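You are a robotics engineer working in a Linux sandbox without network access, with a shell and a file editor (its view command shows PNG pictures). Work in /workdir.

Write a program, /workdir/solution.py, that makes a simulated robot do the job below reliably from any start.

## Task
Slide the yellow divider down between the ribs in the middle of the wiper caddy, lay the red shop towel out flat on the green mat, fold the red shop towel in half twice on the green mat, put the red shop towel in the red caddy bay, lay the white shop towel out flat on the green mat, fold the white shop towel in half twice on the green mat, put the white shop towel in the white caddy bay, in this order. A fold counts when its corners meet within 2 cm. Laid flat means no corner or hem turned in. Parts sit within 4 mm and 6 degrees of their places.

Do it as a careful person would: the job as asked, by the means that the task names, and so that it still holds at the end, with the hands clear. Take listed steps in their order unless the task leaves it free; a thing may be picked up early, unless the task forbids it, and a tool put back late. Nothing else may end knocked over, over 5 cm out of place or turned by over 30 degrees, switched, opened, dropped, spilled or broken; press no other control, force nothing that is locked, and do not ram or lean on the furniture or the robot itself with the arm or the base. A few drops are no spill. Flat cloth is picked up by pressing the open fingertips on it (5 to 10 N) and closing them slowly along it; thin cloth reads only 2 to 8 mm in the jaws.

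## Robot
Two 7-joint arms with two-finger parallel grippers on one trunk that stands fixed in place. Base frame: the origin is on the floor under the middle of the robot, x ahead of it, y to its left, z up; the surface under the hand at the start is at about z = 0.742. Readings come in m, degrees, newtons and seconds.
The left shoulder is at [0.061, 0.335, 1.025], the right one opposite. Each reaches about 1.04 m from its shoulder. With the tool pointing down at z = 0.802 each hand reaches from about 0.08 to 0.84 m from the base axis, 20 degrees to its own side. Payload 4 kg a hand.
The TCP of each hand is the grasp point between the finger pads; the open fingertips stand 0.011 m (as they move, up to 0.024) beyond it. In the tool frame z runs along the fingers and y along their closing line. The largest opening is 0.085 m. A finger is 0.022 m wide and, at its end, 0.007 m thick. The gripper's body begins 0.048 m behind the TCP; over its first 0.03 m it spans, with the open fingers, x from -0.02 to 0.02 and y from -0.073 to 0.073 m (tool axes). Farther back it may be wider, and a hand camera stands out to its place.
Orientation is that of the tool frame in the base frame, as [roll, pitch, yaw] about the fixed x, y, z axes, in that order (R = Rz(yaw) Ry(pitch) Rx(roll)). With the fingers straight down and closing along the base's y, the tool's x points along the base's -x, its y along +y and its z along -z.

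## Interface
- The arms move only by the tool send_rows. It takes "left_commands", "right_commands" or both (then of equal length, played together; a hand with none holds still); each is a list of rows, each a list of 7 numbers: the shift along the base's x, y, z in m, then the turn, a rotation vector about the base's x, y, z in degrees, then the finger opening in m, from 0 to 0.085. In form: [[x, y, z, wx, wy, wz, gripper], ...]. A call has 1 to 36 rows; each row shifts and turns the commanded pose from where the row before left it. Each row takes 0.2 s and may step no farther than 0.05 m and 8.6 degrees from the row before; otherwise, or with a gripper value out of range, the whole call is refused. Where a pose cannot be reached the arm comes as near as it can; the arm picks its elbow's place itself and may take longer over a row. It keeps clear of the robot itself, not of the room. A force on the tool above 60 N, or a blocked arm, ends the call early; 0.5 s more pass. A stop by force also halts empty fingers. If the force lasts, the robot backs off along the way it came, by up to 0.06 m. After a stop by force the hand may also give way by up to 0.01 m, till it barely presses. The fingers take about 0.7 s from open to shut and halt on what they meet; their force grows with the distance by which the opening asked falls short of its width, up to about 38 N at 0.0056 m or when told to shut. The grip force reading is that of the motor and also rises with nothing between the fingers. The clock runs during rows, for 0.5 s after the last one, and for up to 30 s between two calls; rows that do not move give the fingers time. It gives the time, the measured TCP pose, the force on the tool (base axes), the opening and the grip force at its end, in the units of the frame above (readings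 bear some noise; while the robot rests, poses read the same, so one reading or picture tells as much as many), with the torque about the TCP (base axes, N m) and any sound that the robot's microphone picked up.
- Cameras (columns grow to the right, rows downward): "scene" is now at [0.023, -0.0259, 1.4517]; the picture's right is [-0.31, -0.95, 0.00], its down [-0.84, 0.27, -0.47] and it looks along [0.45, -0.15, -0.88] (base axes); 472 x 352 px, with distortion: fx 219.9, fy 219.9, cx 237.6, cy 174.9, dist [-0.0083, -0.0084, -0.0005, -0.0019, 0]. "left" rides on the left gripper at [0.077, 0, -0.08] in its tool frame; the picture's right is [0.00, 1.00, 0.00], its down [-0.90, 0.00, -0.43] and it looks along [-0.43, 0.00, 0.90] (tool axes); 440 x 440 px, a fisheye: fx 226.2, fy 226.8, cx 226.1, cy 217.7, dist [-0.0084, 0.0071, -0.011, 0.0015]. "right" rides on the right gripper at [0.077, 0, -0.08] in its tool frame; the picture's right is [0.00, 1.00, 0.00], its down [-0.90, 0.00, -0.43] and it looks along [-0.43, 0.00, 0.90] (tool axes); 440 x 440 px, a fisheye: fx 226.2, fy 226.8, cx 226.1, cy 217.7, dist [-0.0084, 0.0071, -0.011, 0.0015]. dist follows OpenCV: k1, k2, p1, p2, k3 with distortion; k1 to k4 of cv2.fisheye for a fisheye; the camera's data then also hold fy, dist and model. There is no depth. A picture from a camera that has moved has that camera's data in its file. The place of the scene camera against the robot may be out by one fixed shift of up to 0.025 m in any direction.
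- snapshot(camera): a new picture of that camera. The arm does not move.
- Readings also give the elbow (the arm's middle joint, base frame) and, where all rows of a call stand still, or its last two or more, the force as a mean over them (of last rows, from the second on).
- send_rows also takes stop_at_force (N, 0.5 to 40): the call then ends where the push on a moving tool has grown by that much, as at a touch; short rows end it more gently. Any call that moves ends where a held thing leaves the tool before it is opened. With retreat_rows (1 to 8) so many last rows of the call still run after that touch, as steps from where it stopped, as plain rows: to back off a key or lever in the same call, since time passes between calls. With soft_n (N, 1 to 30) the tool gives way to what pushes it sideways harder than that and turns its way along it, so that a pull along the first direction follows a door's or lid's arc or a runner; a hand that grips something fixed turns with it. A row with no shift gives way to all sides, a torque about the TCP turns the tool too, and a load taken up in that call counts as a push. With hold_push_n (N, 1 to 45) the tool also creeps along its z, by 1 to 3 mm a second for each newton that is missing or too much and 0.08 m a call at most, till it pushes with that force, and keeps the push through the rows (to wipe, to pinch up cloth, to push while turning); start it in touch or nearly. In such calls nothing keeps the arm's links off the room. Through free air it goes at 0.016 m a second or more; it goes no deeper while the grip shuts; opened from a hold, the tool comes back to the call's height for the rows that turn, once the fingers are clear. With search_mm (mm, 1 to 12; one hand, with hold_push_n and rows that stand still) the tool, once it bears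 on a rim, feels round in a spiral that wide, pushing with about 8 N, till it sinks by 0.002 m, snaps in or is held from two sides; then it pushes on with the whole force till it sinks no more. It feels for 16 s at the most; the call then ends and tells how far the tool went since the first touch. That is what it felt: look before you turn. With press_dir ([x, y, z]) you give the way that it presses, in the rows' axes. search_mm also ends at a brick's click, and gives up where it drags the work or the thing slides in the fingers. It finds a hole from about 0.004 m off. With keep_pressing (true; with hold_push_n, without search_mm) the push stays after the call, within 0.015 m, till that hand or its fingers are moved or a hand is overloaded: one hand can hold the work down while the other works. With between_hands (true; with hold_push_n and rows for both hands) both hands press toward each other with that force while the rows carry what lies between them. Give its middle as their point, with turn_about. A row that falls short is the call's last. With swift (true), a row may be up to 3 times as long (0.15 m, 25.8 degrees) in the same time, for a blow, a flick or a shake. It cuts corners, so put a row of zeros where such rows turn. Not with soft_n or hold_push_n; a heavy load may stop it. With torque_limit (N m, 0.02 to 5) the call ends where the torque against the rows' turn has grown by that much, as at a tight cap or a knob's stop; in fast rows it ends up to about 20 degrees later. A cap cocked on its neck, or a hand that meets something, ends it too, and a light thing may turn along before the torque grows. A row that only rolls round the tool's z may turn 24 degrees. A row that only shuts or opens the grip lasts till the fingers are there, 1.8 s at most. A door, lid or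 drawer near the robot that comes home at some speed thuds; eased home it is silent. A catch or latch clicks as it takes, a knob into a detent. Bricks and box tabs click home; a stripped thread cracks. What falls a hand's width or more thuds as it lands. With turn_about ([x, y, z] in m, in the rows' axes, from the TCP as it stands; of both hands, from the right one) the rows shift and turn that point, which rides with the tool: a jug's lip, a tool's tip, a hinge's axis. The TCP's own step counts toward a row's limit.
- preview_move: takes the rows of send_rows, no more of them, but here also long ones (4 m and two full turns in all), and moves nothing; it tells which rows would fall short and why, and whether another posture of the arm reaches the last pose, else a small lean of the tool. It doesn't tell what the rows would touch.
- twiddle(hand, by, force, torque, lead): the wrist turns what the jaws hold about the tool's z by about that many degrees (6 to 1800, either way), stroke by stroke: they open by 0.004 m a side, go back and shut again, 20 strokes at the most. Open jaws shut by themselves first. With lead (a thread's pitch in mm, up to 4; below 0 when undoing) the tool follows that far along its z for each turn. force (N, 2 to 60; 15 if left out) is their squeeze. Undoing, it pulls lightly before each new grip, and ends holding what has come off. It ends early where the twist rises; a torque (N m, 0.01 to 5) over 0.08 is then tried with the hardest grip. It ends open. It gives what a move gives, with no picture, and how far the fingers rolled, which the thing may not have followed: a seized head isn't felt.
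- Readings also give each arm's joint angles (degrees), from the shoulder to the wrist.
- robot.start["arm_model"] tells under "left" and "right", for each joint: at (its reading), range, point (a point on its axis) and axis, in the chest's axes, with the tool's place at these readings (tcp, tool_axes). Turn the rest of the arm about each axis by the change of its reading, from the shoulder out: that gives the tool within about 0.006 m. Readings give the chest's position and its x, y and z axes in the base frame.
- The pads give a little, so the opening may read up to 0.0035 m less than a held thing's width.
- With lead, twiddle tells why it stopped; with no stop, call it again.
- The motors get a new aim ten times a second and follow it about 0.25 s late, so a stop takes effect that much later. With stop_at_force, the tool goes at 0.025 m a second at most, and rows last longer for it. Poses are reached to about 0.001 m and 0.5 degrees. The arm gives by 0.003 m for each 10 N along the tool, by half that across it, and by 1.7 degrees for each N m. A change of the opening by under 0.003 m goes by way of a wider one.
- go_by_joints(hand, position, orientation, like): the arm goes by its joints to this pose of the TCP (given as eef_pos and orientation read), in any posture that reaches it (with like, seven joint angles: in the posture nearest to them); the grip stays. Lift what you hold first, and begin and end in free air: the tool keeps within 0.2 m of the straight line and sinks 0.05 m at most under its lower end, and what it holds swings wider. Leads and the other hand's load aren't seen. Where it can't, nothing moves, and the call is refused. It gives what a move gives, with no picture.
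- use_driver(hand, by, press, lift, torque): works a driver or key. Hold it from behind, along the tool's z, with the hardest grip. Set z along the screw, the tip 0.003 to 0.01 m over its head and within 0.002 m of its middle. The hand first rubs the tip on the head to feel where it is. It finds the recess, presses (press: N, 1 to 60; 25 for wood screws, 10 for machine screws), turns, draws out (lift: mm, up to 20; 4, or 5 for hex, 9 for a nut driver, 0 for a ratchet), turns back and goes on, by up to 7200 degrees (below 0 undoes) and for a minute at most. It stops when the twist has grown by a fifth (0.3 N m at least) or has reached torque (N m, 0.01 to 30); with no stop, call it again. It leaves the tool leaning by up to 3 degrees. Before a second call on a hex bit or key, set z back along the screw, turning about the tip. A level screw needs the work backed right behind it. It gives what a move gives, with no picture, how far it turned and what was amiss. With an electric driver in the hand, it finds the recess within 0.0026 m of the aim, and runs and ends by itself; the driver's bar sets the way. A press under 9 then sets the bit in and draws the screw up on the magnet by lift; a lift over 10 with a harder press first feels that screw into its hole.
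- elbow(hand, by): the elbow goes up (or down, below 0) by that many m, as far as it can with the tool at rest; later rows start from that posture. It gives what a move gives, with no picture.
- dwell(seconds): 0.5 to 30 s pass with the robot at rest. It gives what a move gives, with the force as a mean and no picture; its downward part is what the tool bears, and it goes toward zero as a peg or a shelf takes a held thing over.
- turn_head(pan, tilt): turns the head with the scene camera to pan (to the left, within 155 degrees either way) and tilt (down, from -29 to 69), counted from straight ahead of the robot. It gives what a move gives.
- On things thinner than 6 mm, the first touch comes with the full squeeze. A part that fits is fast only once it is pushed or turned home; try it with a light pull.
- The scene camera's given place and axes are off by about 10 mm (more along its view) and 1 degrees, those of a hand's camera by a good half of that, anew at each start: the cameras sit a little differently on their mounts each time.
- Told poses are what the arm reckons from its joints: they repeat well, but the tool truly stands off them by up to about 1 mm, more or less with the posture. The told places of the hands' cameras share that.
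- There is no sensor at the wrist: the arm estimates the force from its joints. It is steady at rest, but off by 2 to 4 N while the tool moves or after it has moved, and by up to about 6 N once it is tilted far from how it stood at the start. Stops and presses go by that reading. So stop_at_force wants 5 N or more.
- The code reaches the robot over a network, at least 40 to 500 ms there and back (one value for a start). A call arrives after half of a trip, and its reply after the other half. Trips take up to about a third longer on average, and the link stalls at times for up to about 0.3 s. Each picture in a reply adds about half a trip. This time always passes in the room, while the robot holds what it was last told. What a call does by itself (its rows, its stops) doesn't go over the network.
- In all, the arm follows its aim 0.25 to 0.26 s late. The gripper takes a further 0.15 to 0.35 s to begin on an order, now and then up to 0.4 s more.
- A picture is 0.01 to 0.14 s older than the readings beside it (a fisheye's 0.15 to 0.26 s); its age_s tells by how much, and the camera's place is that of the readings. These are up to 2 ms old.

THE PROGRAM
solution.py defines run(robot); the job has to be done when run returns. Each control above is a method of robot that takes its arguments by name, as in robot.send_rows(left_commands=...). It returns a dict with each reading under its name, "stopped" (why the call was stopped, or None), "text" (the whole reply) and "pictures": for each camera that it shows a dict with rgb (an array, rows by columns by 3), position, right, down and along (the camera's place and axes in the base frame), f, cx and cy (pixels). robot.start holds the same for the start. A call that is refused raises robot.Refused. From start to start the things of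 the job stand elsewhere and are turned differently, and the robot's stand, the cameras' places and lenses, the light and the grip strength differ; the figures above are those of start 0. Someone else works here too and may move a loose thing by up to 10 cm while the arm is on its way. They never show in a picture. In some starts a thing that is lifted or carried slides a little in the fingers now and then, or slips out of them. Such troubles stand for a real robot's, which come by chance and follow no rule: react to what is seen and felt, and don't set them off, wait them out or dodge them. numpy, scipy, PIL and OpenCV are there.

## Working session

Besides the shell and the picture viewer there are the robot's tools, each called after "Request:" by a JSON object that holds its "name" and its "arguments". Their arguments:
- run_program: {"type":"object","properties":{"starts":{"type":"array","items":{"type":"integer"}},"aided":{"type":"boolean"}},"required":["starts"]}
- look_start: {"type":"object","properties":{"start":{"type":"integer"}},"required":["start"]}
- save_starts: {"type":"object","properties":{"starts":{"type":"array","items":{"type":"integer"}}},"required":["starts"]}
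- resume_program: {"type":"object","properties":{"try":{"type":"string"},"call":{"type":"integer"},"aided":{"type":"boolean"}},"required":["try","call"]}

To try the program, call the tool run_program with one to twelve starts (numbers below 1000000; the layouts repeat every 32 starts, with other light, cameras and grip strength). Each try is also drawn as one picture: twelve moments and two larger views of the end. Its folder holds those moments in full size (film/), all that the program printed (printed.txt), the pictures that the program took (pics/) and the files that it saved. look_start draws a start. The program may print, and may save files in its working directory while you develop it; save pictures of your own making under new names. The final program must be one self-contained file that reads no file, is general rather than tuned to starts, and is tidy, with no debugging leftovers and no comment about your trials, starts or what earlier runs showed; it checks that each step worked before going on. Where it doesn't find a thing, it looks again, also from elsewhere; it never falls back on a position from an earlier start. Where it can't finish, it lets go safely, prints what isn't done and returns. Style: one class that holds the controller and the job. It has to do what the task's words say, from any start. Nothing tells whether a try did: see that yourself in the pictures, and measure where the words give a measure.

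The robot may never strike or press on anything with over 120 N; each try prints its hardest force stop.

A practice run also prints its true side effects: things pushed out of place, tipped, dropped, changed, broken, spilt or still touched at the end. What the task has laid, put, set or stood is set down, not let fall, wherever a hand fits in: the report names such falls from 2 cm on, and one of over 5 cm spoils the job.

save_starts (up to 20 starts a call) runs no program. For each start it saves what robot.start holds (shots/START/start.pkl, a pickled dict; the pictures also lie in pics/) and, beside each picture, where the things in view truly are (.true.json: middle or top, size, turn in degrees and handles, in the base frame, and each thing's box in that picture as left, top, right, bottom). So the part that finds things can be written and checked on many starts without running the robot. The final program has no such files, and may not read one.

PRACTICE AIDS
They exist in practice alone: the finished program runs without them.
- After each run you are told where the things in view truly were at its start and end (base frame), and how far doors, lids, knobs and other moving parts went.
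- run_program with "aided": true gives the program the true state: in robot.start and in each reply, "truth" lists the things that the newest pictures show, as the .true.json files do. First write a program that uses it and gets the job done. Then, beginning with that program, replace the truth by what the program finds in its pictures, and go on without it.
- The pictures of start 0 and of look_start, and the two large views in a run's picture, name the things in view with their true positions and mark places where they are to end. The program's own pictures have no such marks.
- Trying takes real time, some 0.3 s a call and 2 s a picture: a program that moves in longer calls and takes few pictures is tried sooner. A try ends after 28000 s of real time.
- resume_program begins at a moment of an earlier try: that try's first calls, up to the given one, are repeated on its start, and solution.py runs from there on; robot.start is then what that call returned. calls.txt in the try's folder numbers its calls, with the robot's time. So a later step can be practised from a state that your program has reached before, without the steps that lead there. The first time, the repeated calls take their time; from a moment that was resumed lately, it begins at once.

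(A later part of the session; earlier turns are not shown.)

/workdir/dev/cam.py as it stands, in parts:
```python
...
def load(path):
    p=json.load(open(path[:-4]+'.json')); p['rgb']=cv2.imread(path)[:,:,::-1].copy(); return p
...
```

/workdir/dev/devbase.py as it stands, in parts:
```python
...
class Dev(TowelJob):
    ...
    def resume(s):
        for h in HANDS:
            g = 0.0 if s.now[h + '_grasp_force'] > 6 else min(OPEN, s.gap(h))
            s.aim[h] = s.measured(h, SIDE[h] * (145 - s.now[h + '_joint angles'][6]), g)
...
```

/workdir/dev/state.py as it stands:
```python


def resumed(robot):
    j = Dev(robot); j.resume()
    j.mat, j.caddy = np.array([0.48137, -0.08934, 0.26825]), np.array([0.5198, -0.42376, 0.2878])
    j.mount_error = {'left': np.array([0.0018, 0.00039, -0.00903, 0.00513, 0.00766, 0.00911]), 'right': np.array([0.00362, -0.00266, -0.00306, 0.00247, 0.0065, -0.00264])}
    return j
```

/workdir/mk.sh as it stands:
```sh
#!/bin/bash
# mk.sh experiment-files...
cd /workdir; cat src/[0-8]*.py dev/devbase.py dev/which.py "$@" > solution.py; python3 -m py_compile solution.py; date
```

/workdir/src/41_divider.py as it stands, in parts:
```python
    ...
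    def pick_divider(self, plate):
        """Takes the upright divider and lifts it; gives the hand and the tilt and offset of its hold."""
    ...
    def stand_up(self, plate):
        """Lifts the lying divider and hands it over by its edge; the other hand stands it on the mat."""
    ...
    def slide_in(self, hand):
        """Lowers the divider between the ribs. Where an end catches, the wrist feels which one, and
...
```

```bash
cd /workdir && cat src/50*.py src/60*.py
```

```text
    # ------------------------------------------------------------------ seeing the towels

    def towel_in(self, view, colour):
        """The outline of the towel that lies on the table or the mat, or None."""
        cell = 0.002
        rgb, seen, places = self.top_view(view, self.on_mat(0.1, 0.15), 0.55, MAT_Z + 0.002, cell)
        bare = (self.mask_of(rgb, "table") | self.mask_of(rgb, "green")) & seen
        room = np.zeros(seen.shape, np.uint8)
        for patch in self.patches(cv2.erode(bare.astype(np.uint8), np.ones((3, 3))))[:1]:
            cv2.fillConvexPoly(room, cv2.convexHull(cv2.findNonZero(patch.astype(np.uint8))), 1)
        room = seen & (room > 0)
        if self.caddy is not None:
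            away = self.unit(self.nearest_turn(self.caddy[2] + 90, self.bearing(self.caddy[:2] - self.mat[:2]), 180))
            room &= self.outside_box(places - 0.15 * away, self.caddy, CADDY_SIZE + 0.3) > 0.006
        cloth = (self.mask_of(rgb, colour) & room).astype(np.uint8)
        cloth = cv2.morphologyEx(cloth, cv2.MORPH_CLOSE, np.ones((3, 3)))
        cloth = cv2.morphologyEx(cloth, cv2.MORPH_OPEN, np.ones((2, 2)), anchor=(0, 0))
        for patch in self.patches(cloth, 0.008 / cell ** 2):
            rim = (cv2.dilate(patch.astype(np.uint8), np.ones((9, 9))) > 0) & ~patch
            if bare[rim].mean() > 0.5 and cloth[patch].mean() > 0.75 and patch.sum() * cell ** 2 < 0.11:
                return self.outline_of(view, patch, places)
        return None

    def outline_of(self, view, patch, places):
        """The border of a patch of the top view, each point moved onto the edge in the picture."""
        contour = cv2.findContours(patch.astype(np.uint8), cv2.RETR_EXTERNAL, cv2.CHAIN_APPROX_NONE)[0][0]
        points = places[contour[:, 0, 1], contour[:, 0, 0]]
        along = np.roll(points, -3, axis=0) - np.roll(points, 3, axis=0)
        across = along[:, ::-1] * [1.0, -1.0] / (np.linalg.norm(along, axis=1, keepdims=True) + 1e-9)
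        offsets = np.linspace(-0.007, 0.007, 29)
        probes = points[:, None] + offsets[:, None] * across[:, None]
        rgb, _ = self.sample(view, np.dstack([probes, np.full(probes.shape[:2], MAT_Z + 0.002)]))
        near, far = rgb[:, :3].mean(axis=1), rgb[:, -3:].mean(axis=1)
        share = np.einsum("ijk,ik->ij", rgb - near[:, None], far - near) / (np.sum((far - near) ** 2, axis=1) + 1e-6)[:, None]
        shifts = [np.interp(0.5, np.maximum.accumulate(row), offsets) for row in share]
        return gaussian_filter1d(points + np.clip(shifts, -0.004, 0.004)[:, None] * across, 0.7, axis=0, mode="wrap")

    def locate_towel(self, colour, place=None, height=0.38):
        """The towel's outline, seen from above."""
        def finder(view):
            return self.towel_in(view, colour)

        if place is None:
            place = self.search(finder, colour + " towel", self.survey[::-1]).mean(axis=0)
        return self.look_down_on(place, height, finder, colour + " towel")[1]

    @staticmethod
    def area_of(outline):
        return cv2.contourArea(np.float32(outline * 1000)) * 1e-6

    @staticmethod
    def depth_in(outline, point):
        """How far a point lies inside an outline."""
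        return cv2.pointPolygonTest(np.float32(outline * 1000), (1000 * float(point[0]), 1000 * float(point[1])), True) / 1000

    def corners_of(self, outline):
        """The largest quadrilateral in the outline's hull: far left, near left, near right, far right."""
        hull = outline[cv2.convexHull(np.float32(outline * 1000), returnPoints=False)[:, 0]]
        spans = hull[None] - hull[:, None]
        areas = spans[:, :, None, 0] * spans[:, None, :, 1] - spans[:, :, None, 1] * spans[:, None, :, 0]
        first, third = np.unravel_index(np.argmax(np.ptp(areas, axis=2)), areas.shape[:2])
        corners = hull[[first, np.argmin(areas[first, third]), third, np.argmax(areas[first, third])]]
        return max((np.roll(corners, -k, axis=0) for k in range(4)),
                   key=lambda c: (c[0] + c[1] - c[2] - c[3])[1] + (c[0] + c[3] - c[1] - c[2])[0])

    @staticmethod
    def sides_of(corners):
        return np.linalg.norm(corners - np.roll(corners, -1, axis=0), axis=1)

    def overhang(self, outline):
        """How far an outline stands out over the mat's edge."""
        return self.outside_box(outline, self.mat, MAT_SIZE).max()

    def tip_angles(self, outline):
        """The angle of the outline at each of its four corners; one that is turned in is blunt."""
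        ahead, behind = np.roll(outline, 7, axis=0) - outline, np.roll(outline, -7, axis=0) - outline
        cosines = np.sum(ahead * behind, axis=1) / np.linalg.norm(ahead, axis=1) / np.linalg.norm(behind, axis=1)
        return np.degrees(np.arccos([cosines[np.linalg.norm(outline - corner, axis=1) < 0.008].max()
                                     for corner in self.corners_of(outline)]))

    def unevenness(self, outline):
        """How far the outline is from the whole square on the mat; up to 1 the towel lies flat."""
        return max((TOWEL_SIDE - self.sides_of(self.corners_of(outline)).min()) / 0.015,
                   (TOWEL_SIDE - np.sqrt(self.area_of(outline))) / 0.0095,
                   (self.tip_angles(outline).max() - 90) / 28, 1.2 + self.overhang(outline) / 0.01)

    # ------------------------------------------------------------------ pinching cloth

    def bite(self, outline, corner, outward, inward, tail):
        """Where the jaws' middle goes at a corner, with up to `tail` of cloth beyond the outer
        finger. The jaws close along `outward`, and `inward` leads from the corner along that hem."""
        offsets = np.arange(0.05, -0.15, -0.002)
        for aside in np.arange(0.009, 0.06, 0.003):
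            on = np.array([self.depth_in(outline, corner + aside * inward + k * outward) > 0 for k in offsets])
            hem = int(np.argmax(on))
            spare = 0.002 * np.argmin(np.r_[on[hem:], False]) - PINCH_GAP - 0.006
            if spare >= 0.005:
                return corner + (aside + 0.004) * inward + (offsets[hem] - min(tail, spare) - PINCH_GAP / 2) * outward
        return corner + 0.025 * (inward - outward)

    @staticmethod
    def fingertip(gap):
        """How far the fingertips stand beyond the TCP at this opening."""
        return FINGERTIP - 0.013 * (gap / OPEN) ** 2.5

    def tip_of(self, pose):
        return pose[:3] + self.rotation(pose).apply([0.0, 0.0, self.fingertip(pose[6])])

    def touching(self, hand, at, yaws, gap=PINCH_GAP, liked=0.0, tilt=(0.0, 0.0)):
        """The pose that sets both fingertips down at `at`. To reach it the hand may lean, but only
        about the jaws' closing line, since both fingers have to bear on the cloth."""
        poses = []
        for lean, yaw in itertools.product(sorted(range(-24, 46, 3), key=lambda lean: abs(lean - liked)), yaws):
            pose = np.r_[at, MAT_Z + 0.003, yaw, lean * self.unit(yaw) + tilt, gap]
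            pose[:3] -= self.rotation(pose).apply([0.0, 0.0, self.fingertip(gap)])
            edge = np.clip(lean / 10, -1, 1) * FINGER_WIDTH / 2 * np.cos(np.radians(lean))
            pose[:3] += np.r_[-0.6 * edge * self.unit(yaw), FINGER_WIDTH / 2 * abs(np.sin(np.radians(lean)))]
            poses.append(pose)
        return min(poses, key=lambda pose: max(self.overreach(hand, pose), 0.003))

    def still_there(self, hand, colour, outline):
        """Whether the hand's camera sees the towel where its outline was."""
        rgb, seen, places = self.top_view(self.shoot(hand), self.aim[hand], 0.09, MAT_Z + 0.006, 0.004)
        depth = np.apply_along_axis(lambda point: self.depth_in(outline, point), 2, places)
        bare = (self.mask_of(rgb, "table") | self.mask_of(rgb, "green"))[seen & (depth > 0.008)]
        cloth = self.mask_of(rgb, colour)[seen & (depth < -0.015) & (depth > -0.03)]
        return bare.sum() <= 0.1 * bare.size and cloth.sum() <= 0.35 * cloth.size

    def pinch(self, colour, outline, grasps, push=8.0, drift=(0.0, 0.0)):
        """Presses the open fingertips of one or both hands on the cloth and draws them together."""
        goals = {hand: self.altered(grasps[hand], by=[0.0, 0.0, 0.06]) if hand in grasps else self.parking(hand)
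                 for hand in HANDS}
        self.fly(settle=1, **goals)
        if not self.still_there(next(iter(grasps)), colour, outline):
            raise RuntimeError(f"the {colour} towel was not where it had been seen")
        self.move({**{hand: self.altered(pose, by=[0.0, 0.0, 0.012]) for hand, pose in grasps.items()}, "step": 0.02},
                  {**grasps, "step": 0.006})
        self.squeeze(grasps, push, drift)
        if min(map(self.gap, grasps)) < 0.001:
            raise RuntimeError(f"a pinch on the {colour} towel caught nothing")

    def squeeze(self, grasps, push, drift):
        """Shuts the jaws slowly while they press on the cloth, then eases off and grips firmly."""
        width = max(pose[6] for pose in grasps.values())
        for settle in (4, 1, 1):
            gap = max(map(self.gap, grasps))
            legs = [{**self.raised(grasps, 0.0, gap), "rows": settle}]
            for left in np.linspace(gap, 0.0, max(int(gap / SQUEEZE_STEP), 1) + 1)[1:]:
                shift = np.r_[np.multiply(drift, (gap - left) / width), self.fingertip(left) - self.fingertip(gap)]
                legs.append({hand: self.altered(self.aim[hand], by=shift, gap=left) for hand in grasps})
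            if self.attempt(*legs, hold_push_n=push, press_dir=DOWN) or max(map(self.gap, grasps)) < 0.012:
                break
        eased = {hand: self.altered(self.aim[hand], z=self.measured(hand)[2] + 0.001, gap=0.0) for hand in grasps}
        self.let_go({**eased, "rows": 2})
        for _ in range(2):
            weak = [hand for hand in grasps if self.now[hand + "_grasp_force"] < 13]
            if weak:
                self.attempt({hand: self.altered(eased[hand], gap=self.gap(hand) + 0.0032) for hand in weak},
                             {hand: eased[hand] for hand in weak})
        for hand in grasps:
            self.aim[hand][6] = 0.0

    def raised(self, hands, height, gap=None):
        return {hand: self.altered(self.aim[hand], by=[0.0, 0.0, height], gap=gap) for hand in hands}

    def carry(self, *legs):
        """Moves with cloth in the jaws, and checks that it is still there."""
        hands = [hand for hand in HANDS if any(hand in leg for leg in legs)]
        if not self.attempt(*legs) or min(map(self.gap, hands)) < 0.0008:
            raise RuntimeError(self.now["stopped"] or "the cloth could not be carried there")

    def let_go(self, *legs, **options):
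        """Plays legs in which the jaws give up the cloth, also past a stop for that very reason."""
        for leg in legs:
            if not self.attempt(leg, **options) and "left the tool" in (self.now["stopped"] or ""):
                self.attempt(leg, **options)

    # ------------------------------------------------------------------ spreading with one hand

    def towel_place(self):
        """Where on the mat a flat towel is best in reach of both hands."""
        return self.on_mat(np.clip((0.533 - self.mat[0]) / 3, -0.015, 0.015), np.clip(-self.mat[1] / 5, 0.0, 0.028))

    def tip_grasp(self, hand, outline, tip, outward, inward):
        outward = self.unit(self.bearing(outward))
        across = self.unit(self.nearest_turn(self.bearing(outward) + 90, self.bearing(inward), 180))
        yaws = [self.nearest_turn(self.bearing(outward) + 90, turn * SIDE[hand], 180) for turn in (80, 160)]
        return self.touching(hand, self.bite(outline, tip, outward, across, 0.006), yaws)

    def drag(self, colour, outline):
        """Draws the towel onto the mat by its leading corner, which pulls the hems there straight."""
        middle = outline.mean(axis=0)
        hand = "left" if middle[1] > self.mat[1] - 0.03 else "right"
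        lead = -SIDE[hand] * self.unit(self.mat[2] + 90)
        way = 1 if (middle - self.mat[:2]) @ self.unit(self.mat[2]) < 0.08 else -1
        ahead = way * self.unit(self.mat[2])
        corner = max(self.corners_of(outline), key=lambda point: point @ (ahead + lead))
        outward = self.unit(self.bearing(corner - middle)) + 0.7 * lead
        self.pinch(colour, outline, {hand: self.tip_grasp(hand, outline, corner, outward, -ahead)})
        self.carry({**self.raised([hand], 0.05), "step": 0.025})
        end = self.towel_place() + (0.09 - 0.015 * way) * ahead + 0.115 * lead
        entry = end - 0.235 * lead + np.clip((self.aim[hand][:2] - end) @ ahead, -0.2, 0.0) * ahead
        self.trail(hand, entry, 0.09, end)

    def shake_out(self, colour, outline, shunned):
        """Lifts the bunched towel by a tip till it hangs free, and trails it over the mat."""
        middle, choices = outline.mean(axis=0), []
        for hand, tip in itertools.product(HANDS, self.corners_of(outline)):
            grasp = self.tip_grasp(hand, outline, tip, tip - middle, self.mat[:2] - tip)
            score = np.linalg.norm(tip - middle) + (tip - middle) @ [-0.1, 0.1] + 0.02 * SIDE[hand]
            score -= 20 * self.overreach(hand, grasp) + max(self.overhang(tip[None]), 0.0)
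            score -= 0.1 * sum(np.linalg.norm(tip - place) < 0.03 for place in shunned)
            choices.append((score, hand, grasp, tip))
        _, hand, grasp, tip = max(choices, key=lambda choice: choice[0])
        shunned.append(tip)
        self.pinch(colour, outline, {hand: grasp})
        self.carry({**self.raised([hand], 0.15), "step": 0.03})
        self.hang_and_trail(hand)

    def hang_and_trail(self, hand):
        start, end = (0.26, -0.16) if hand == "left" else (-0.18, 0.21)
        left = self.unit(self.mat[2] + 90)
        self.trail(hand, self.towel_place() + start * left, 0.39, self.towel_place() + end * left)

    def trail(self, hand, entry, height, end):
        """Takes what the hand holds from over `entry` down to `end`, and lets it go there."""
        path = [[*entry, TOUCH_Z + height], [*(0.77 * end + 0.23 * entry), TOUCH_Z + 0.05], [*end, TOUCH_Z + 0.006]]
        self.attempt(*({hand: self.reach(hand, point, self.aim[hand][3], 0.0), "step": 0.035} for point in path))
        if self.aim[hand][2] > TOUCH_Z + 0.03:
            self.attempt({hand: self.reach(hand, path[-1], self.aim[hand][3], 0.0), "step": 0.035})
        self.let_go({**self.raised([hand], 0.0, PINCH_GAP), "rows": 3})

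    # ------------------------------------------------------------------ spreading with both hands

    @staticmethod
    def splay(spacing):
        """How far both hands lean apart at this spacing, so that their cameras stay clear."""
        return np.clip((0.235 - spacing) / 0.0034, 0.0, 24.0)

    def pair_places(self, ahead, spacing):
        middle = self.towel_place() + ahead * self.unit(self.mat[2])
        return {hand: middle + SIDE[hand] * spacing / 2 * self.unit(self.mat[2] + 90) for hand in HANDS}

    def pair_at(self, ahead, height, spacing, tilt=0.0):
        """Both hands side by side, `ahead` of the middle of the towel's place and this high over it."""
        yaws = {hand: self.mat[2] + 90 * SIDE[hand] for hand in HANDS}
        return {hand: self.reach(hand, [*at, TOUCH_Z + height], yaws[hand], 0.0,
                                 self.splay(spacing) * self.unit(yaws[hand]) + tilt * self.unit(self.mat[2]))
                for hand, at in self.pair_places(ahead, spacing).items()}

    def spacing_of(self, poses):
        """The distance between the fingertips of both hands in these poses."""
        return np.linalg.norm((self.tip_of(poses["left"]) - self.tip_of(poses["right"]))[:2])

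    def hem_grasps(self, outline, ends, way):
        """The pinches at the left and right ends of a far hem (way 1) or a near one (way -1)."""
        along = self.bearing(ends[0] - ends[1])
        places = [self.bite(outline, end, way * self.unit(along - 90), -SIDE[hand] * self.unit(along), TAIL)
                  for hand, end in zip(HANDS, ends)]
        splay = self.splay(np.linalg.norm(places[0] - places[1]))
        return {hand: self.touching(hand, at, [along - 90 + 90 * SIDE[hand]], liked=splay)
                for hand, at in zip(HANDS, places)}

    def choose_hem(self, outline, liked, shunned):
        """The way, the grasps and the middle of the edge that both hands can best take, or None."""
        choices = []
        for pair in itertools.combinations(self.corners_of(outline), 2):
            ends = np.array(sorted(pair, key=lambda point: -point[1]))
            along, length = self.bearing(ends[0] - ends[1]), np.linalg.norm(ends[0] - ends[1])
            if abs(along - 90) > 55 or length < 0.19 or self.overhang(ends) > 0.06:
                continue
            beyond = (outline - ends[0]) @ self.unit(along - 90)
            way = 1 if beyond.max() < -beyond.min() else -1
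            grasps = self.hem_grasps(outline, ends, way)
            tried = sum(np.linalg.norm(ends.mean(axis=0) - place) < 0.03 for place in shunned)
            if tried < 2 and self.spacing_of(grasps) > 0.16 and max(self.overreach(hand, grasps[hand]) for hand in HANDS) < 0.004:
                cost = abs(along - 90) / 45 + (way != liked) + abs(length - TOWEL_SIDE) / 0.05 + 0.5 * tried
                choices.append((cost + (way * beyond).max() / 0.05, way, grasps, ends.mean(axis=0)))
        return min(choices, key=lambda choice: choice[0])[1:] if choices else None

    def hang_and_lay(self, colour, outline, way, grasps):
        """Lifts the towel by two corners till it hangs free, draws it taut and lays it down."""
        spacing = self.spacing_of(grasps) - 0.012
        widest = TOWEL_SIDE - 0.023 if self.area_of(outline) > 0.8 * TOWEL_SIDE ** 2 else 0.36
        self.pinch(colour, outline, grasps)
        self.carry({**self.raised(HANDS, 0.03), "step": 0.015},
                   self.pair_at(0.0, 0.2, spacing), self.pair_at(-0.19 * way, 0.29, spacing), {"rows": 2})
        if spacing < widest:
            self.attempt({**self.pair_at(-0.19 * way, 0.29, widest), "step": 0.003}, stop_at_force=7)
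        spacing = self.spacing_of(self.aim) - 0.005
        tilt, retreat = LANDING
        self.carry({**self.pair_at(-0.19 * way, 0.26, spacing), "step": 0.02},
                   {**self.pair_at(0.02 * way, 0.055, spacing, -tilt * way), "step": 0.03},
                   {**self.pair_at((0.087 - TAIL + retreat) * way, TAIL + 0.004, spacing, -tilt * way), "step": 0.015},
                   {"rows": 1}, {**self.pair_at((0.087 - TAIL) * way, 0.003, spacing, -tilt * way), "step": 0.008})
        self.stroke_out(way, spacing)

    def stroke_out(self, way, spacing):
        """Presses the pinched hem on the mat and draws its pleat flat between the parting fingers."""
        def pressing(ahead, gap, wider=0.0):
            return {hand: self.touching(hand, at, [self.mat[2] + 90 * SIDE[hand]], gap, self.splay(spacing))
                    for hand, at in self.pair_places((ahead - TAIL) * way, spacing + wider).items()}

        self.carry(pressing(0.087, 0.0))
        self.attempt({**pressing(0.087, 0.0), "rows": 4}, {**pressing(0.125, 0.04, 0.003), "rows": 7, "ramp": True},
                     {**pressing(0.142, 0.068, 0.005), "rows": 6, "ramp": True}, {"rows": 2}, hold_push_n=7)
        self.let_go({**self.raised(HANDS, 0.03, 0.068), "step": 0.015})

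    def pull_apart(self, ends, length):
        """Presses a fingertip on each end of a diagonal and draws it out to this length."""
        along = self.unit(self.bearing(ends[0] - ends[1]))
        stroke = (length - np.linalg.norm(ends[0] - ends[1])) / 2

        def tips(out, height=0.0):
            return {hand: self.reach(hand, [*(end + SIDE[hand] * (out - 0.033) * along), TOUCH_Z + height], 90 * SIDE[hand], 0.0)
                    for hand, end in zip(HANDS, ends)}

        self.fly(**tips(0.0, 0.025))
        self.move({**tips(0.0), "step": 0.01})
        self.attempt({**tips(0.0), "rows": 4}, {**tips(stroke + 0.003), "step": 0.003}, {"rows": 1},
                     hold_push_n=8, press_dir=DOWN)
        self.move({**tips(stroke, -0.002)}, {**tips(stroke, 0.03), "step": 0.01})

    def square_up(self, colour, outline):
        """Draws out the short diagonal of a towel that lies askew; gives its new outline."""
        corners = self.corners_of(outline)
        short, long = sorted((corners[[0, 2]], corners[[1, 3]]), key=lambda ends: np.linalg.norm(ends[0] - ends[1]))
        if np.linalg.norm(long[0] - long[1]) - np.linalg.norm(short[0] - short[1]) < 0.012:
            return outline
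        self.pull_apart(short, 0.428)
        return self.locate_towel(colour, outline.mean(axis=0))

    def give_up_cloth(self):
        """Lays down on the mat whatever cloth the hands hold, and opens them."""
        holding = [hand for hand in HANDS if self.aim[hand][6] == 0.0 and self.gap(hand) > 0.0008]
        raised = [hand for hand in holding if self.aim[hand][2] > TOUCH_Z + 0.05]
        if len(raised) == 1:
            hand, other = raised[0], OTHER[raised[0]]
            self.attempt({other: self.altered(self.aim[other], z=max(self.aim[other][2], TRAVEL_Z), gap=OPEN)})
            self.attempt({other: self.parking(other)})
            self.hang_and_trail(hand)
        elif raised:
            shift = self.towel_place() - (self.aim["left"][:2] + self.aim["right"][:2]) / 2
            self.attempt({**{hand: self.altered(self.aim[hand], by=shift, z=TOUCH_Z + 0.02) for hand in HANDS}, "step": 0.03})
        self.let_go({**{hand: self.altered(self.aim[hand], gap=max(self.aim[hand][6], PINCH_GAP))
                        for hand in HANDS}, "rows": 3})

    def spread(self, colour, outline):
        """Lays the towel out flat on the mat and gives its outline."""
        shunned, best, idle, way = [], 0.0, 0, 1
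        for turn in range(24):
            if self.unevenness(outline) < 1.0 + 0.05 * max(turn - 8, 0):
                outline = self.square_up(colour, outline)
                if self.unevenness(outline) < 1.15 + 0.05 * max(turn - 8, 0):
                    return outline
            openness = self.area_of(outline) / TOWEL_SIDE ** 2
            idle = 0 if openness > min(best + 0.03, 0.75) else idle + 1
            best = max(best, openness)
            hem = self.choose_hem(outline, way, shunned) if idle < 4 else None
            try:
                if hem is not None:
                    shunned.append(hem[2])
                    self.hang_and_lay(colour, outline, *hem[:2])
                elif self.overhang(outline.mean(axis=0)[None]) > 0.0:
                    self.drag(colour, outline)
                else:
                    best = 0.0
                    self.shake_out(colour, outline, shunned)
                place, way, shunned = self.towel_place(), 1 if hem is None else -hem[0], []
            except RuntimeError as trouble:
                print(f"Spreading the {colour} towel again: {trouble}")
                self.give_up_cloth()
                place = outline.mean(axis=0)
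            outline = self.locate_towel(colour, place)
        raise RuntimeError(f"the {colour} towel could not be laid flat")
```

```bash
cd /workdir && cat src/70*.py src/80*.py src/90*.py; echo ------; cat dev/devbase.py dev/which.py dev/b3.py; echo -----; cat dev/mock.py dev/e50.py dev/args.py ph.sh
```

```text
    # ------------------------------------------------------------------ folding

    def is_folded(self, outline, times):
        """Whether the outline is that of the towel folded neatly so many times on the mat."""
        if times == 0:
            return self.unevenness(outline) < 1.3
        size = np.sort(self.box_of(outline)[1])
        share = self.area_of(outline) * 2 ** times / TOWEL_SIDE ** 2
        excess = size - TOWEL_SIDE * np.array([0.5, 1 / times])
        return excess.min() > -0.02 and excess.max() < 0.03 and 0.85 < share < 1.15 and self.overhang(outline) < 0.0

    def drawn_in(self, hand, colour, corners, inward):
        """How far a pinch has drawn in each corner of its edge; a layer that it missed stays in place."""
        view, steps, shifts = self.shoot(hand), np.arange(-0.01, 0.04, 0.001), []
        for corner, other in (corners, corners[::-1]):
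            points = corner + steps[:, None, None] * self.unit(self.bearing(other - corner))
            points = points + np.arange(0.012, 0.028, 0.002)[:, None] * inward
            rgb, _ = self.sample(view, np.dstack([points, np.full(points.shape[:2], MAT_Z + 0.003)]))
            shifts.append(steps[np.argmax(np.r_[self.mask_of(rgb, colour).mean(axis=1)[:-1] > 0.5, True])])
        return shifts

    def make_sure_of_layers(self, colour, outline, grasps, lying):
        """Where a pinch on the strip has missed the lower layer, strokes its pleat flat again and
        pinches anew, harder and nearer to the edge."""
        corners = self.corners_of(outline)
        for hand, edge in (("right", corners[[0, 3]]), ("left", corners[[1, 2]])):
            outward, grasp = SIDE[hand] * self.unit(lying), grasps[hand]
            for last in (False, False, True):
                if sum(self.drawn_in(hand, colour, edge, -outward)) > 0.016:
                    break
                self.let_go({hand: self.altered(grasp, gap=0.0), "rows": 4}, {hand: grasp, "rows": 9, "ramp": True},
                            hold_push_n=8, press_dir=DOWN)
                if last:
                    raise RuntimeError(f"the lower layer of the {colour} towel was not caught")
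                grasp = self.altered(grasp, by=0.002 * outward)
                self.move(self.raised([hand], 0.012), {hand: self.altered(grasp, by=[0.0, 0.0, 0.012])}, {hand: grasp, "step": 0.006})
                self.squeeze({hand: grasp}, 26.0, (0.0, 0.0))

    def halve(self, colour, outline, ends, crease, along, push, inset, flip, leans, layered):
        """Lifts the towel by the line between two ends till its halves hang together, and trails
        them over the mat so that this line lands at `crease` with the bearing `along`."""
        lying = self.nearest_turn(self.bearing(ends[0] - ends[1]), along)
        turns = {hand: 90 * SIDE[hand] - 90 - flip for hand in HANDS}
        leans = dict(zip(HANDS, leans))
        grasps = {}
        for hand, end in zip(HANDS, ends):
            at = end + SIDE[hand] * (self.depth_in(outline, end) - inset) * self.unit(lying)
            grasps[hand] = self.touching(hand, at, [lying + turns[hand]], liked=-leans[hand])
        self.pinch(colour, outline, grasps, push)
        if layered:
            self.make_sure_of_layers(colour, outline, grasps, lying)
        start = np.mean([self.tip_of(self.aim[hand])[:2] for hand in HANDS], axis=0)
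        half, drop = self.spacing_of(self.aim) / 2 + 0.004, (TOWEL_SIDE - PINCH_GAP) / 2

        def poses(middle, line, height, tilt=0.0, gap=0.0):
            return {hand: self.reach(hand, [*(middle + SIDE[hand] * half * self.unit(line)),
                                            TOUCH_Z + height + 0.0002 * leans[hand]], line + turns[hand], gap,
                                     tilt * self.unit(line + 90) + SIDE[hand] * leans[hand] * self.unit(line))
                    for hand in HANDS}

        def trailing(behind, *rest):
            return poses(crease - behind * self.unit(along + 90), along, *rest)

        self.carry({**poses(start, lying, 0.04), "step": 0.012}, {**poses(start, lying, drop + 0.015), "step": 0.02},
                   {**trailing(FOLD_DRAG + drop + 0.08, drop + 0.028), "step": 0.025}, {"rows": 3})
        self.carry({**trailing(FOLD_DRAG + drop + 0.01, drop - 0.008), "step": 0.015},
                   {**trailing(FOLD_DRAG + drop / 2, drop / 2 + 0.003, FOLD_TILT / 2), "step": 0.015},
                   {**trailing(FOLD_DRAG + 0.015, 0.025, FOLD_TILT), "step": 0.015},
                   {**trailing(0.015, 0.012, FOLD_TILT), "step": 0.012}, {**trailing(0.0, 0.006, FOLD_TILT), "step": 0.01})
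        self.let_go({**trailing(0.0, 0.009, FOLD_TILT, 0.021), "rows": 3, "ramp": True},
                    {**trailing(-0.028, 0.042, FOLD_TILT, 0.021), "step": 0.01})
        self.move(self.raised(HANDS, 0.07))
        self.fly(left=self.parking("left"))
        return crease - (TOWEL_SIDE / 4 - PINCH_GAP / 2) * self.unit(along + 90)

    def fold_once(self, colour, outline):
        """Halves the flat towel into a strip that runs from left to right, hems away from the robot."""
        far_left, near_left, near_right, far_right = self.corners_of(outline)
        crease = self.on_mat(np.clip(0.485 - self.mat[0], -0.12, 0.02), np.clip(-0.04 - self.mat[1], -0.02, 0.02))
        share = 0.5 + BARE_HEM / 2 / TOWEL_SIDE
        ends = near_left + share * (far_left - near_left), near_right + share * (far_right - near_right)
        place = self.halve(colour, outline, ends, crease, self.mat[2] + 90, **FIRST_FOLD)
        return self.locate_towel(colour, place, 0.3)

    def fold_again(self, colour, outline):
        """Halves the strip into a square whose new crease faces the caddy."""
        far_left, _, _, far_right = self.corners_of(outline)
        crease = self.on_mat(np.clip(0.537 - self.mat[0], -0.08, 0.08), np.clip(-0.11 - self.mat[1], -0.13, 0.045))
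        hem = (far_left + far_right) / 2
        ends = hem + TOWEL_SIDE / 2 * self.unit(self.bearing(far_left - far_right) + 90), hem
        place = self.halve(colour, outline, ends, crease, self.mat[2] + 180, **SECOND_FOLD)
        return self.locate_towel(colour, place, 0.22)

    # ------------------------------------------------------------------ stowing

    def bay(self, colour):
        return self.caddy[:2] + BAY_OFFSET * (1 if colour == "red" else -1) * self.unit(self.caddy[2])

    def stow(self, colour, outline):
        """Lifts the folded towel by its last crease and trails it over the rim into its bay."""
        middle, size, way = self.box_of(outline, self.mat[2] - 90)
        out = self.unit(way)
        edge = middle + size[0] / 2 * out + STOW_ASIDE * self.unit(way + 90)
        edge += self.depth_in(outline, edge) * out
        grasp = self.touching("right", edge - (STOW_GAP / 2 - STOW_BEYOND) * out, [way - 90], STOW_GAP, tilt=2.5 * out)
        self.pinch(colour, outline, {"right": grasp}, 10.0, -STOW_DRIFT * (STOW_GAP / 2 - 0.003) * out)
        start = self.tip_of(self.aim["right"])[:2]
        ahead, aside = (start - middle) @ out, (start - middle) @ self.unit(way + 90)

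        def pose(at, heading, height, gap=0.0):
            return {"right": self.reach("right", [*at, TOUCH_Z + height], heading - 90, gap)}

        def at_bay(behind, *rest):
            heading = self.nearest_turn(self.caddy[2], -90.0, 90)
            return pose(self.bay(colour) + (ahead - behind) * self.unit(heading) + aside * self.unit(heading + 90), heading, *rest)

        self.carry({**pose(start - 0.005 * out, way, 0.04), "step": 0.012},
                   {**pose(start - 0.04 * out, way, 0.11), "step": 0.02},
                   {**pose(start - 0.06 * out, way, 0.16), "step": 0.02})
        self.carry({**at_bay(0.19, 0.16), "step": 0.02}, {"rows": 2})
        self.carry({**at_bay(0.14, 0.13), "step": 0.012}, {**at_bay(0.07, 0.08), "step": 0.012},
                   {**at_bay(0.0, 0.04), "step": 0.012}, {**at_bay(-0.02, 0.012), "step": 0.008},
                   {**at_bay(-0.014, 0.006), "step": 0.008})
        self.let_go({**at_bay(-0.016, 0.006, 0.022), "rows": 5, "ramp": True}, {**at_bay(-0.016, 0.06, 0.022), "step": 0.01})
        self.look("right", self.looking_at("right", self.bay(colour), 0.22))

    # ------------------------------------------------------------------ the job

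    def get_bearings(self):
        self.find_mat()
        for hand in HANDS:
            self.unwind(hand)
        for hand in HANDS:
            self.calibrate(hand)

    def put_away(self, colour):
        """Spreads, folds and stows a towel. A failed step is repeated if it left the towel as it
        was; otherwise the towel is spread again."""
        steps = (self.spread, self.fold_once, self.fold_again, self.stow)
        outline, done = self.locate_towel(colour), 0
        for _ in range(20):
            try:
                if done == 3:
                    self.locate_caddy()
                result = steps[done](colour, outline)
                if done == 3:
                    return
                outline, done = result, done + 1
            except RuntimeError as trouble:
                print(f"Taking up the {colour} towel again: {trouble}")
                self.give_up_cloth()
                outline = self.locate_towel(colour, outline.mean(axis=0))
            if done and not self.is_folded(outline, done - 1):
                done = 0
        raise RuntimeError(f"the {colour} towel did not come out neatly folded")

    def withdraw(self):
        """Lets go of what the hands hold and takes them clear of the work."""
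        if self.mat is not None:
            self.give_up_cloth()
        try:
            self.fly(**{hand: self.parking(hand) for hand in HANDS})
        except RuntimeError as trouble:
            print(f"The hands could not be parked: {trouble}")

    def work(self):
        parts = [("finding the mat", self.get_bearings), ("fitting the divider", self.insert_divider),
                 ("spreading, folding and stowing the red towel", lambda: self.put_away("red")),
                 ("spreading, folding and stowing the white towel", lambda: self.put_away("white"))]
        failures = 0
        while parts and failures < 6:
            name, part = parts[0]
            try:
                part()
                parts, failures = parts[1:], 0
            except (RuntimeError, self.robot.Refused) as trouble:
                print(f"Trouble with {name}: {trouble}")
                failures += 1
                self.withdraw()
        self.withdraw()
        print("Not done: " + "; ".join(name for name, _ in parts) if parts else "The job is done.")


def run(robot):
    TowelJob(robot).work()
------


import time, traceback, pickle
np.set_printoptions(precision=4, suppress=True, linewidth=220)


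class Spy:
    """Counts and logs the robot's calls."""
    def __init__(s, robot, log):
        s._r = robot; s._log = log; s.n = 0; s.start = robot.start; s.Refused = robot.Refused; s.truth = {}; s.t = 0
        s.see(robot.start)
    def see(s, r):
        for t in r.get('truth', []) or []:
            s.truth[t['name']] = t
    def __getattr__(s, name):
        f = getattr(s._r, name)
        def call(**kw):
            r = f(**kw); s.n += 1; s.see(r); s.t = r.get('t', s.t)
            if name != 'snapshot' and 't' in r:
                import inspect
                who = [x.function for x in inspect.stack(0)[1:7] if x.function not in ('attempt', 'move', 'call')][:2]
                out = f"[{s.n}] t={r['t']} {'<'.join(who)}"
                for h in HANDS:
                    if h + '_commands' in kw or kw.get('hand') == h:
                        out += f" | {h[0]}{len(kw.get(h + '_commands', []))} {r[h+'_eef_pos']} F={r[h+'_wrist_force']} gap={r[h+'_finger_gap']*1000:.1f} g={r[h+'_grasp_force']} j7={r[h+'_joint angles'][6]:.0f}"
                extra = [l for l in r['text'].split('\n') if not l.startswith(('t:', 'left_', 'right_', 'chest', 'head', 'left joints allow', 'right joints allow', 'stops so far'))]
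                s._log(out, *(['!!'] + extra if extra else []))
            return r
        return call


class Dev(TowelJob):
    def __init__(s, robot):
        s.logf = open('log.txt', 'w')
        spy = Spy(robot, s.log)
        if 'left_eef_pos' not in robot.start:
            spy.start = spy.dwell(seconds=0.5)
        super().__init__(spy)
        s.shots = 0
    def log(s, *a):
        print(*a, file=s.logf, flush=True)
    def resume(s):
        for h in HANDS:
            g = 0.0 if s.now[h + '_grasp_force'] > 6 else min(OPEN, s.gap(h))
            s.aim[h] = s.measured(h, SIDE[h] * (145 - s.now[h + '_joint angles'][6]), g)
    def shoot(s, camera):
        v = super().shoot(camera)
        s.keep(v)
        return v
    def keep(s, v):
        import inspect
        who = inspect.stack(0)[2].function
        if who in ('_phase', 'state'): who += '_' + inspect.stack(0)[2].frame.f_locals['tag'].replace(' ', '')
        if who == 'look' and inspect.stack(0)[4].function == 'close_look': who += '_' + inspect.stack(0)[4].frame.f_locals['tag']
        if who == 'look' and inspect.stack(0)[3].function == 'stow': who += '_stowed'
        d = {k: x for k, x in v.items() if k not in ('image', 'free')}
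        d.update(truth=dict(s.robot.truth), mount=dict(s.mount_error), mat=s.mat, caddy=s.caddy, gaps={h: s.gap(h) for h in HANDS}, aim={h: s.aim[h].copy() for h in HANDS}, now={k: x for k, x in s.now.items() if k not in ('pictures', 'truth', 'text')}, who=who)
        pickle.dump(d, open(f'v{s.robot.n:04d}_{v["camera"]}_{who}.pkl', 'wb'))
        s.log(f'[{s.robot.n}] shoot', v['camera'], who)
    def locate_towel(s, colour, *a):
        o = super().locate_towel(colour, *a); s.tw(colour, 'seen'); return o
    def T(s, name):
        return s.robot.truth.get(name)
    def tw(s, name, tag=''):
        t = s.T(name + ' shop towel')
        if t:
            s.log('   TRUTH', tag, name, t['own_corners'], 'open', t['lies_open'], 'top', t['top_z'])
            return np.array(t['own_corners'])


def trace(*names):
    for name in names:
        def make(name):
            base = getattr(TowelJob, name)
            def wrapped(s, *a, **k):
                r = base(s, *a, **k)
                def short(x):
                    if isinstance(x, Rotation): return str(np.round(x.as_euler('xyz', degrees=True), 2))
                    if isinstance(x, (tuple, list)): return '(' + ', '.join(short(y) for y in x) + ')'
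                    if isinstance(x, dict): return '{..}'
                    if isinstance(x, np.ndarray) and x.size > 24: return f'<{x.shape}>'
                    if isinstance(x, float): return f'{x:.4f}'
                    return str(x).replace('\n', '')
                s.log(f'   >> {name}{short(a)} = {short(r)}')
                return r
            return wrapped
        setattr(Dev, name, make(name))
STARTS = {0: [0.4483, 0.1056, 1.0644], 1: [0.4152, 0.1977, 1.0816], 2: [0.4117, 0.2041, 1.0783], 3: [0.4648, 0.2818, 1.075], 4: [0.4865, 0.2421, 1.0557], 5: [0.5036, 0.203, 0.9941], 6: [0.4649, 0.2811, 1.0601], 7: [0.4351, 0.15, 1.0672], 8: [0.5326, 0.1048, 1.007], 9: [0.505, 0.2755, 1.0309], 10: [0.507, 0.1956, 1.0284], 11: [0.4424, 0.1254, 1.0382], 12: [0.4249, 0.1749, 1.0634], 13: [0.4826, 0.2495, 1.0455], 14: [0.5162, 0.3409, 0.9929], 15: [0.5327, 0.1052, 1.0098], 16: [0.4899, 0.2349, 1.0527], 17: [0.422, 0.1827, 1.0804], 18: [0.5272, 0.1305, 0.9813], 19: [0.4273, 0.169, 1.0799], 20: [0.4764, 0.2627, 1.0024], 21: [0.5089, 0.1896, 0.9987], 22: [0.4901, 0.2345, 1.0525], 23: [0.3744, 0.0352, 1.012], 24: [0.5093, 0.1885, 1.0417], 25: [0.5026, 0.2041, 1.0075], 26: [0.4301, 0.1629, 1.0677], 27: [0.4487, 0.1005, 1.0349], 28: [0.5146, 0.1744, 1.0076], 29: [0.4425, 0.1242, 1.0508], 30: [0.4855, 0.2443, 1.05], 31: [0.469, 0.2756, 1.0458]}
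def which(robot):
    p = np.array(robot.start['left_eef_pos'])
    return min(STARTS, key=lambda k: np.linalg.norm(p - STARTS[k]))


import random, inspect
G = globals()
LIMIT = 760
def vary(j, **choices):
    picked = {k: random.choice(v) for k, v in choices.items()}
    G.update(picked); j.log('   VAR', picked)
def layers(j, tag):
    t = j.T(j.colour + ' shop towel'); a = 1000 * np.array(t['own_corners'])
    if tag == 'flat':
        m = a.mean(axis=0); ang = np.degrees(np.arctan2(a[:, 1] - m[1], a[:, 0] - m[0]))
        j.order = list(np.argsort(ang))
        j.log('   PHASE flat', j.colour, 't', j.robot.t, 'sides', np.linalg.norm(a - np.roll(a, -1, 0), axis=1).round(), 'diag', np.round([np.linalg.norm(a[0] - a[2]), np.linalg.norm(a[1] - a[3])]), 'z', (a[:, 2] - 742).round(), 'top', t['top_z'], 'open', t['lies_open'])
        return
    a = a[j.order]; d = sorted(np.linalg.norm(p - q) for p, q in itertools.combinations(a, 2)); m = a.mean(axis=0)
    j.log('   PHASE', tag, 'max %.0f' % (d[1] if tag == 'F1' else d[-1]), 'x', (a[:, 0] - m[0]).round(), 'y', (a[:, 1] - m[1]).round(), 'z', (a[:, 2] - 742).round(), 'at', m[:2].round(), 'top', t['top_z'], 'open', t['lies_open'], 'gap %.1f %.1f' % (1000 * j.gap('left'), 1000 * j.gap('right')))
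def wrap(name, tag=None, after=None, **choices):
    base = getattr(Dev, name)
    def f(s, *a, **k):
        if choices: vary(s, **choices)
        if a and isinstance(a[0], str) and a[0] in ('red', 'white'): s.colour = a[0]
        s.log('   DO', name, 't', s.robot.t)
        if s.robot.t > LIMIT and name in ('hang_and_lay', 'drag', 'shake_out'): raise TimeoutError
        try: r = base(s, *a, **k)
        except RuntimeError as e:
            s.log('   TROUBLE in', name, e); raise
        if tag: layers(s, tag)
        if after: after(s)
        return r
    setattr(Dev, name, f)
def carry(s, *legs):
    who = inspect.stack(0)[1].function
    if who == 'halve' and len(legs) == 4: s.log('   GAPS %.1f %.1f' % (1000 * s.gap('left'), 1000 * s.gap('right')), s.now['left_grasp_force'], s.now['right_grasp_force'])
    if who == 'halve' and len(legs) == 4 and inspect.stack(0)[2].function == 'fold_again': s.shoot('right'); layers(s, 'pinched')
    if who == 'stow' and len(legs) == 3: s.shoot('right'); layers(s, 'taken')
    TowelJob.carry(s, *legs)
    if who == 'stow':
        s.last_tip = s.tip_of(s.aim['right'])[:2]
        v = s.shoot('right'); layers(s, {3: 'lifted', 2: 'hung'}.get(len(legs), 'in'))
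    if who == 'halve' and len(legs) == 4 and inspect.stack(0)[2].function == 'fold_again': s.shoot('right'); layers(s, 'hanging')
Dev.carry = carry
Dev.unevenness = lambda s, o: s.log('   unevenness =', TowelJob.unevenness(s, o)) or TowelJob.unevenness(s, o)
trace('is_folded', 'divider_is_seated', 'slide_in', 'line_up', 'choose_hold', 'drawn_in', 'divider_between', 'pick_up_fallen')
def smooth(j):
    off = random.choice([0.0, 0.02]); j.log('   VAR stroke', off)
    way = j.nearest_turn(j.caddy[2], 0.0, 90)
    at = j.bay(j.colour) + off * j.unit(way) + 0.03 * j.unit(way + 90)
    def pose(gap, up): return {'right': j.altered(j.touching('right', at, [way - 90], gap), by=[0, 0, up])}
    j.fly(**pose(0.05, 0.06))
    j.move({**pose(0.05, 0.008), 'step': 0.012})
    j.attempt({**pose(0.05, 0.008), 'rows': 5}, {**pose(0.082, 0.008), 'rows': 6, 'ramp': True}, {'rows': 2}, hold_push_n=6, press_dir=DOWN)
    j.let_go({**j.raised(['right'], 0.05), 'step': 0.012})
    j.look('right', j.looking_at('right', j.bay(j.colour), 0.22)); layers(j, 'smoothed')
def stop_late(name):
    base = getattr(Dev, name)
    def f(s, *a, **k):
        if s.robot.t > LIMIT: raise TimeoutError
        return base(s, *a, **k)
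    setattr(Dev, name, f)
def setup():
    for n in ('hang_and_lay', 'drag', 'shake_out', 'pull_apart', 'insert_divider', 'level_divider', 'stand_up', 'locate_caddy', 'withdraw'): wrap(n)
    wrap('spread', 'flat'); wrap('fold_once', 'F1', BARE_HEM=[0.0, 0.005]); wrap('fold_again', 'F2', SECOND_FOLD=[dict(SECOND_FOLD, push=p) for p in (12.0, 20.0)])
    wrap('stow', 'stowed', smooth, STOW_ASIDE=[0.012, 0.03])
    stop_late('insert_divider')
LIMIT = 560
setup()
def run(robot):
    j = Dev(robot)
    try:
        j.work()
        j.log('DONE t', j.robot.t)
    except Exception:
        j.log(traceback.format_exc())
        j.withdraw()
-----
"""Smoke test: python3 dev/mock.py view.pkl  (plays solution.py against a robot that follows its rows and always shows that picture)"""
import sys, pickle, os, copy, numpy as np
from scipy.spatial.transform import Rotation as R
v = pickle.load(open(sys.argv[1], 'rb'))
class Mock:
    class Refused(Exception): pass
    def __init__(s):
        s.now = copy.deepcopy(v['now']); s.now.update(text='', stopped=None, truth=list(v['truth'].values())); s.start = s.reply()
    def reply(s, **k): return dict(copy.deepcopy(s.now), **k)
    def send_rows(s, **k):
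        for h in ('left', 'right'):
            rows = k.get(h + '_commands', [])
            assert len(rows) <= 36
            for r in rows:
                assert np.linalg.norm(r[:3]) <= 0.05 and np.linalg.norm(r[3:6]) <= 8.6 and 0 <= r[6] <= 0.085, r
                s.now[h + '_eef_pos'] = list(np.add(s.now[h + '_eef_pos'], r[:3]))
                s.now[h + '_orientation'] = list((R.from_rotvec(r[3:6], degrees=True) * R.from_euler('xyz', s.now[h + '_orientation'], degrees=True)).as_euler('xyz', degrees=True))
                s.now[h + '_finger_gap'] = max(r[6], 0.003); s.now[h + '_grasp_force'] = 30.0 if r[6] < 0.004 else 0.0
        s.now['t'] += 0.5 + 0.2 * max(len(k.get(h + '_commands', [])) for h in ('left', 'right'))
        return s.reply()
    def snapshot(s, camera): return s.reply(pictures={camera: {k: v[k] for k in ('rgb', 'position', 'right', 'down', 'along', 'f', 'fy', 'cx', 'cy', 'dist', 'model')}})
    def dwell(s, **k): return s.reply()
    def go_by_joints(s, hand, position, orientation, like):
        s.now[hand + '_eef_pos'], s.now[hand + '_orientation'] = position, orientation
        return s.reply()
ns = {}; src = open('/workdir/solution.py').read(); os.makedirs('/tmp/mock', exist_ok=True); os.chdir('/tmp/mock')
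exec(compile(src, 'solution.py', 'exec'), ns)
m = Mock(); ns['run'](m); print('mock time', round(m.now['t'] - v['now']['t']))
if os.path.exists('log.txt'): os.system("grep -A12 Traceback log.txt | cut -c1-160; grep -c PHASE log.txt; rm -f *")
def run(robot):
    j = resumed(robot); j.colour = colour = COLOUR
    try:
        o = j.towel_in(j.shoot('right'), colour); layers(j, 'flat')
        o = j.fold_again(colour, j.fold_once(colour, o))
    except Exception:
        j.log(traceback.format_exc())
COLOUR='red'
#!/bin/bash
cd /workdir; date; d=$(ls runs | tail -1 | cut -c1-3); for r in runs/${d}_*; do echo "== $r"; grep -h "${1:-PHASE\|TROUBLE\|DONE\|Error\|GAPS\|VAR}" $r/log.txt | cut -c4-${2:-130}; done
```

```bash
cd /workdir && ./mk.sh dev/state.py dev/b3.py dev/e50.py dev/args.py && time python3 dev/mock.py runs/070_start1/v0078*; 
cat > dev/e60.py <<'EOF'
def run(robot):
    j = Dev(robot); j.resume()
    import pickle, sys
    v = pickle.load(open(os.environ['VIEW'], 'rb'))
    j.mat, j.caddy, j.mount_error = v['mat'], v['caddy'], v['mount']
    t = v['truth']['yellow divider'] if 'yellow divider' in v['truth'] else None
    print(t)
    try:
        plate = (np.array([j.mat[0], j.mat[1] - 0.1, 0.746]), Rotation.from_euler('xz', [90, 30], degrees=True))
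        j.come_over = lambda hand, pose, plate: plate
        j.grip = lambda *a: None
        j.stand_up(plate)
        plate = (np.array([j.mat[0], j.mat[1] - 0.1, 0.776]), Rotation.from_euler('yz', [10, 80], degrees=True))
        print(j.pick_divider(plate))
        print(j.slide_in('right'))
    except Exception:
        traceback.print_exc()
import os
EOF
./mk.sh dev/b3.py dev/e60.py; f=$(ls $PWD/runs/070_start18/v0040*); VIEW=$f python3 dev/mock.py $f
```

```text
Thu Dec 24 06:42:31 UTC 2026
Traceback (most recent call last):
  File "solution.py", line 1607, in run
    o = j.fold_again(colour, j.fold_once(colour, o))
  File "solution.py", line 1552, in f
    try: r = base(s, *a, **k)
             ~~~~^^^^^^^^^^^^
  File "solution.py", line 1339, in fold_again
    place = self.halve(colour, outline, ends, crease, self.mat[2] + 180, **SECOND_FOLD)
  File "solution.py", line 1299, in halve
    self.make_sure_of_layers(colour, outline, grasps, lying)
    ~~~~~~~~~~~~~~~~~~~~~~~~^^^^^^^^^^^^^^^^^^^^^^^^^^^^^^^^
  File "solution.py", line 1282, in make_sure_of_layers
    raise RuntimeError(f"the lower layer of the {colour} towel was not caught")
2
mock time 60
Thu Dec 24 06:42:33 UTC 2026
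0
{'name': 'yellow divider', 'centre': [0.692, -0.409, 0.779], 'size': [0.194, 0.006, 0.06], 'yaw': -100.0, 'tilt': 93, 'foot_top_z': [0.742, 0.816]}
('right', 0, 0.0)
True
mock time 49
real	0m1.777s
user	0m1.511s
sys	0m0.279s
```

```bash
cd /workdir && ./mk.sh dev/b3.py
```

```text
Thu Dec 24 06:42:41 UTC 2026
```

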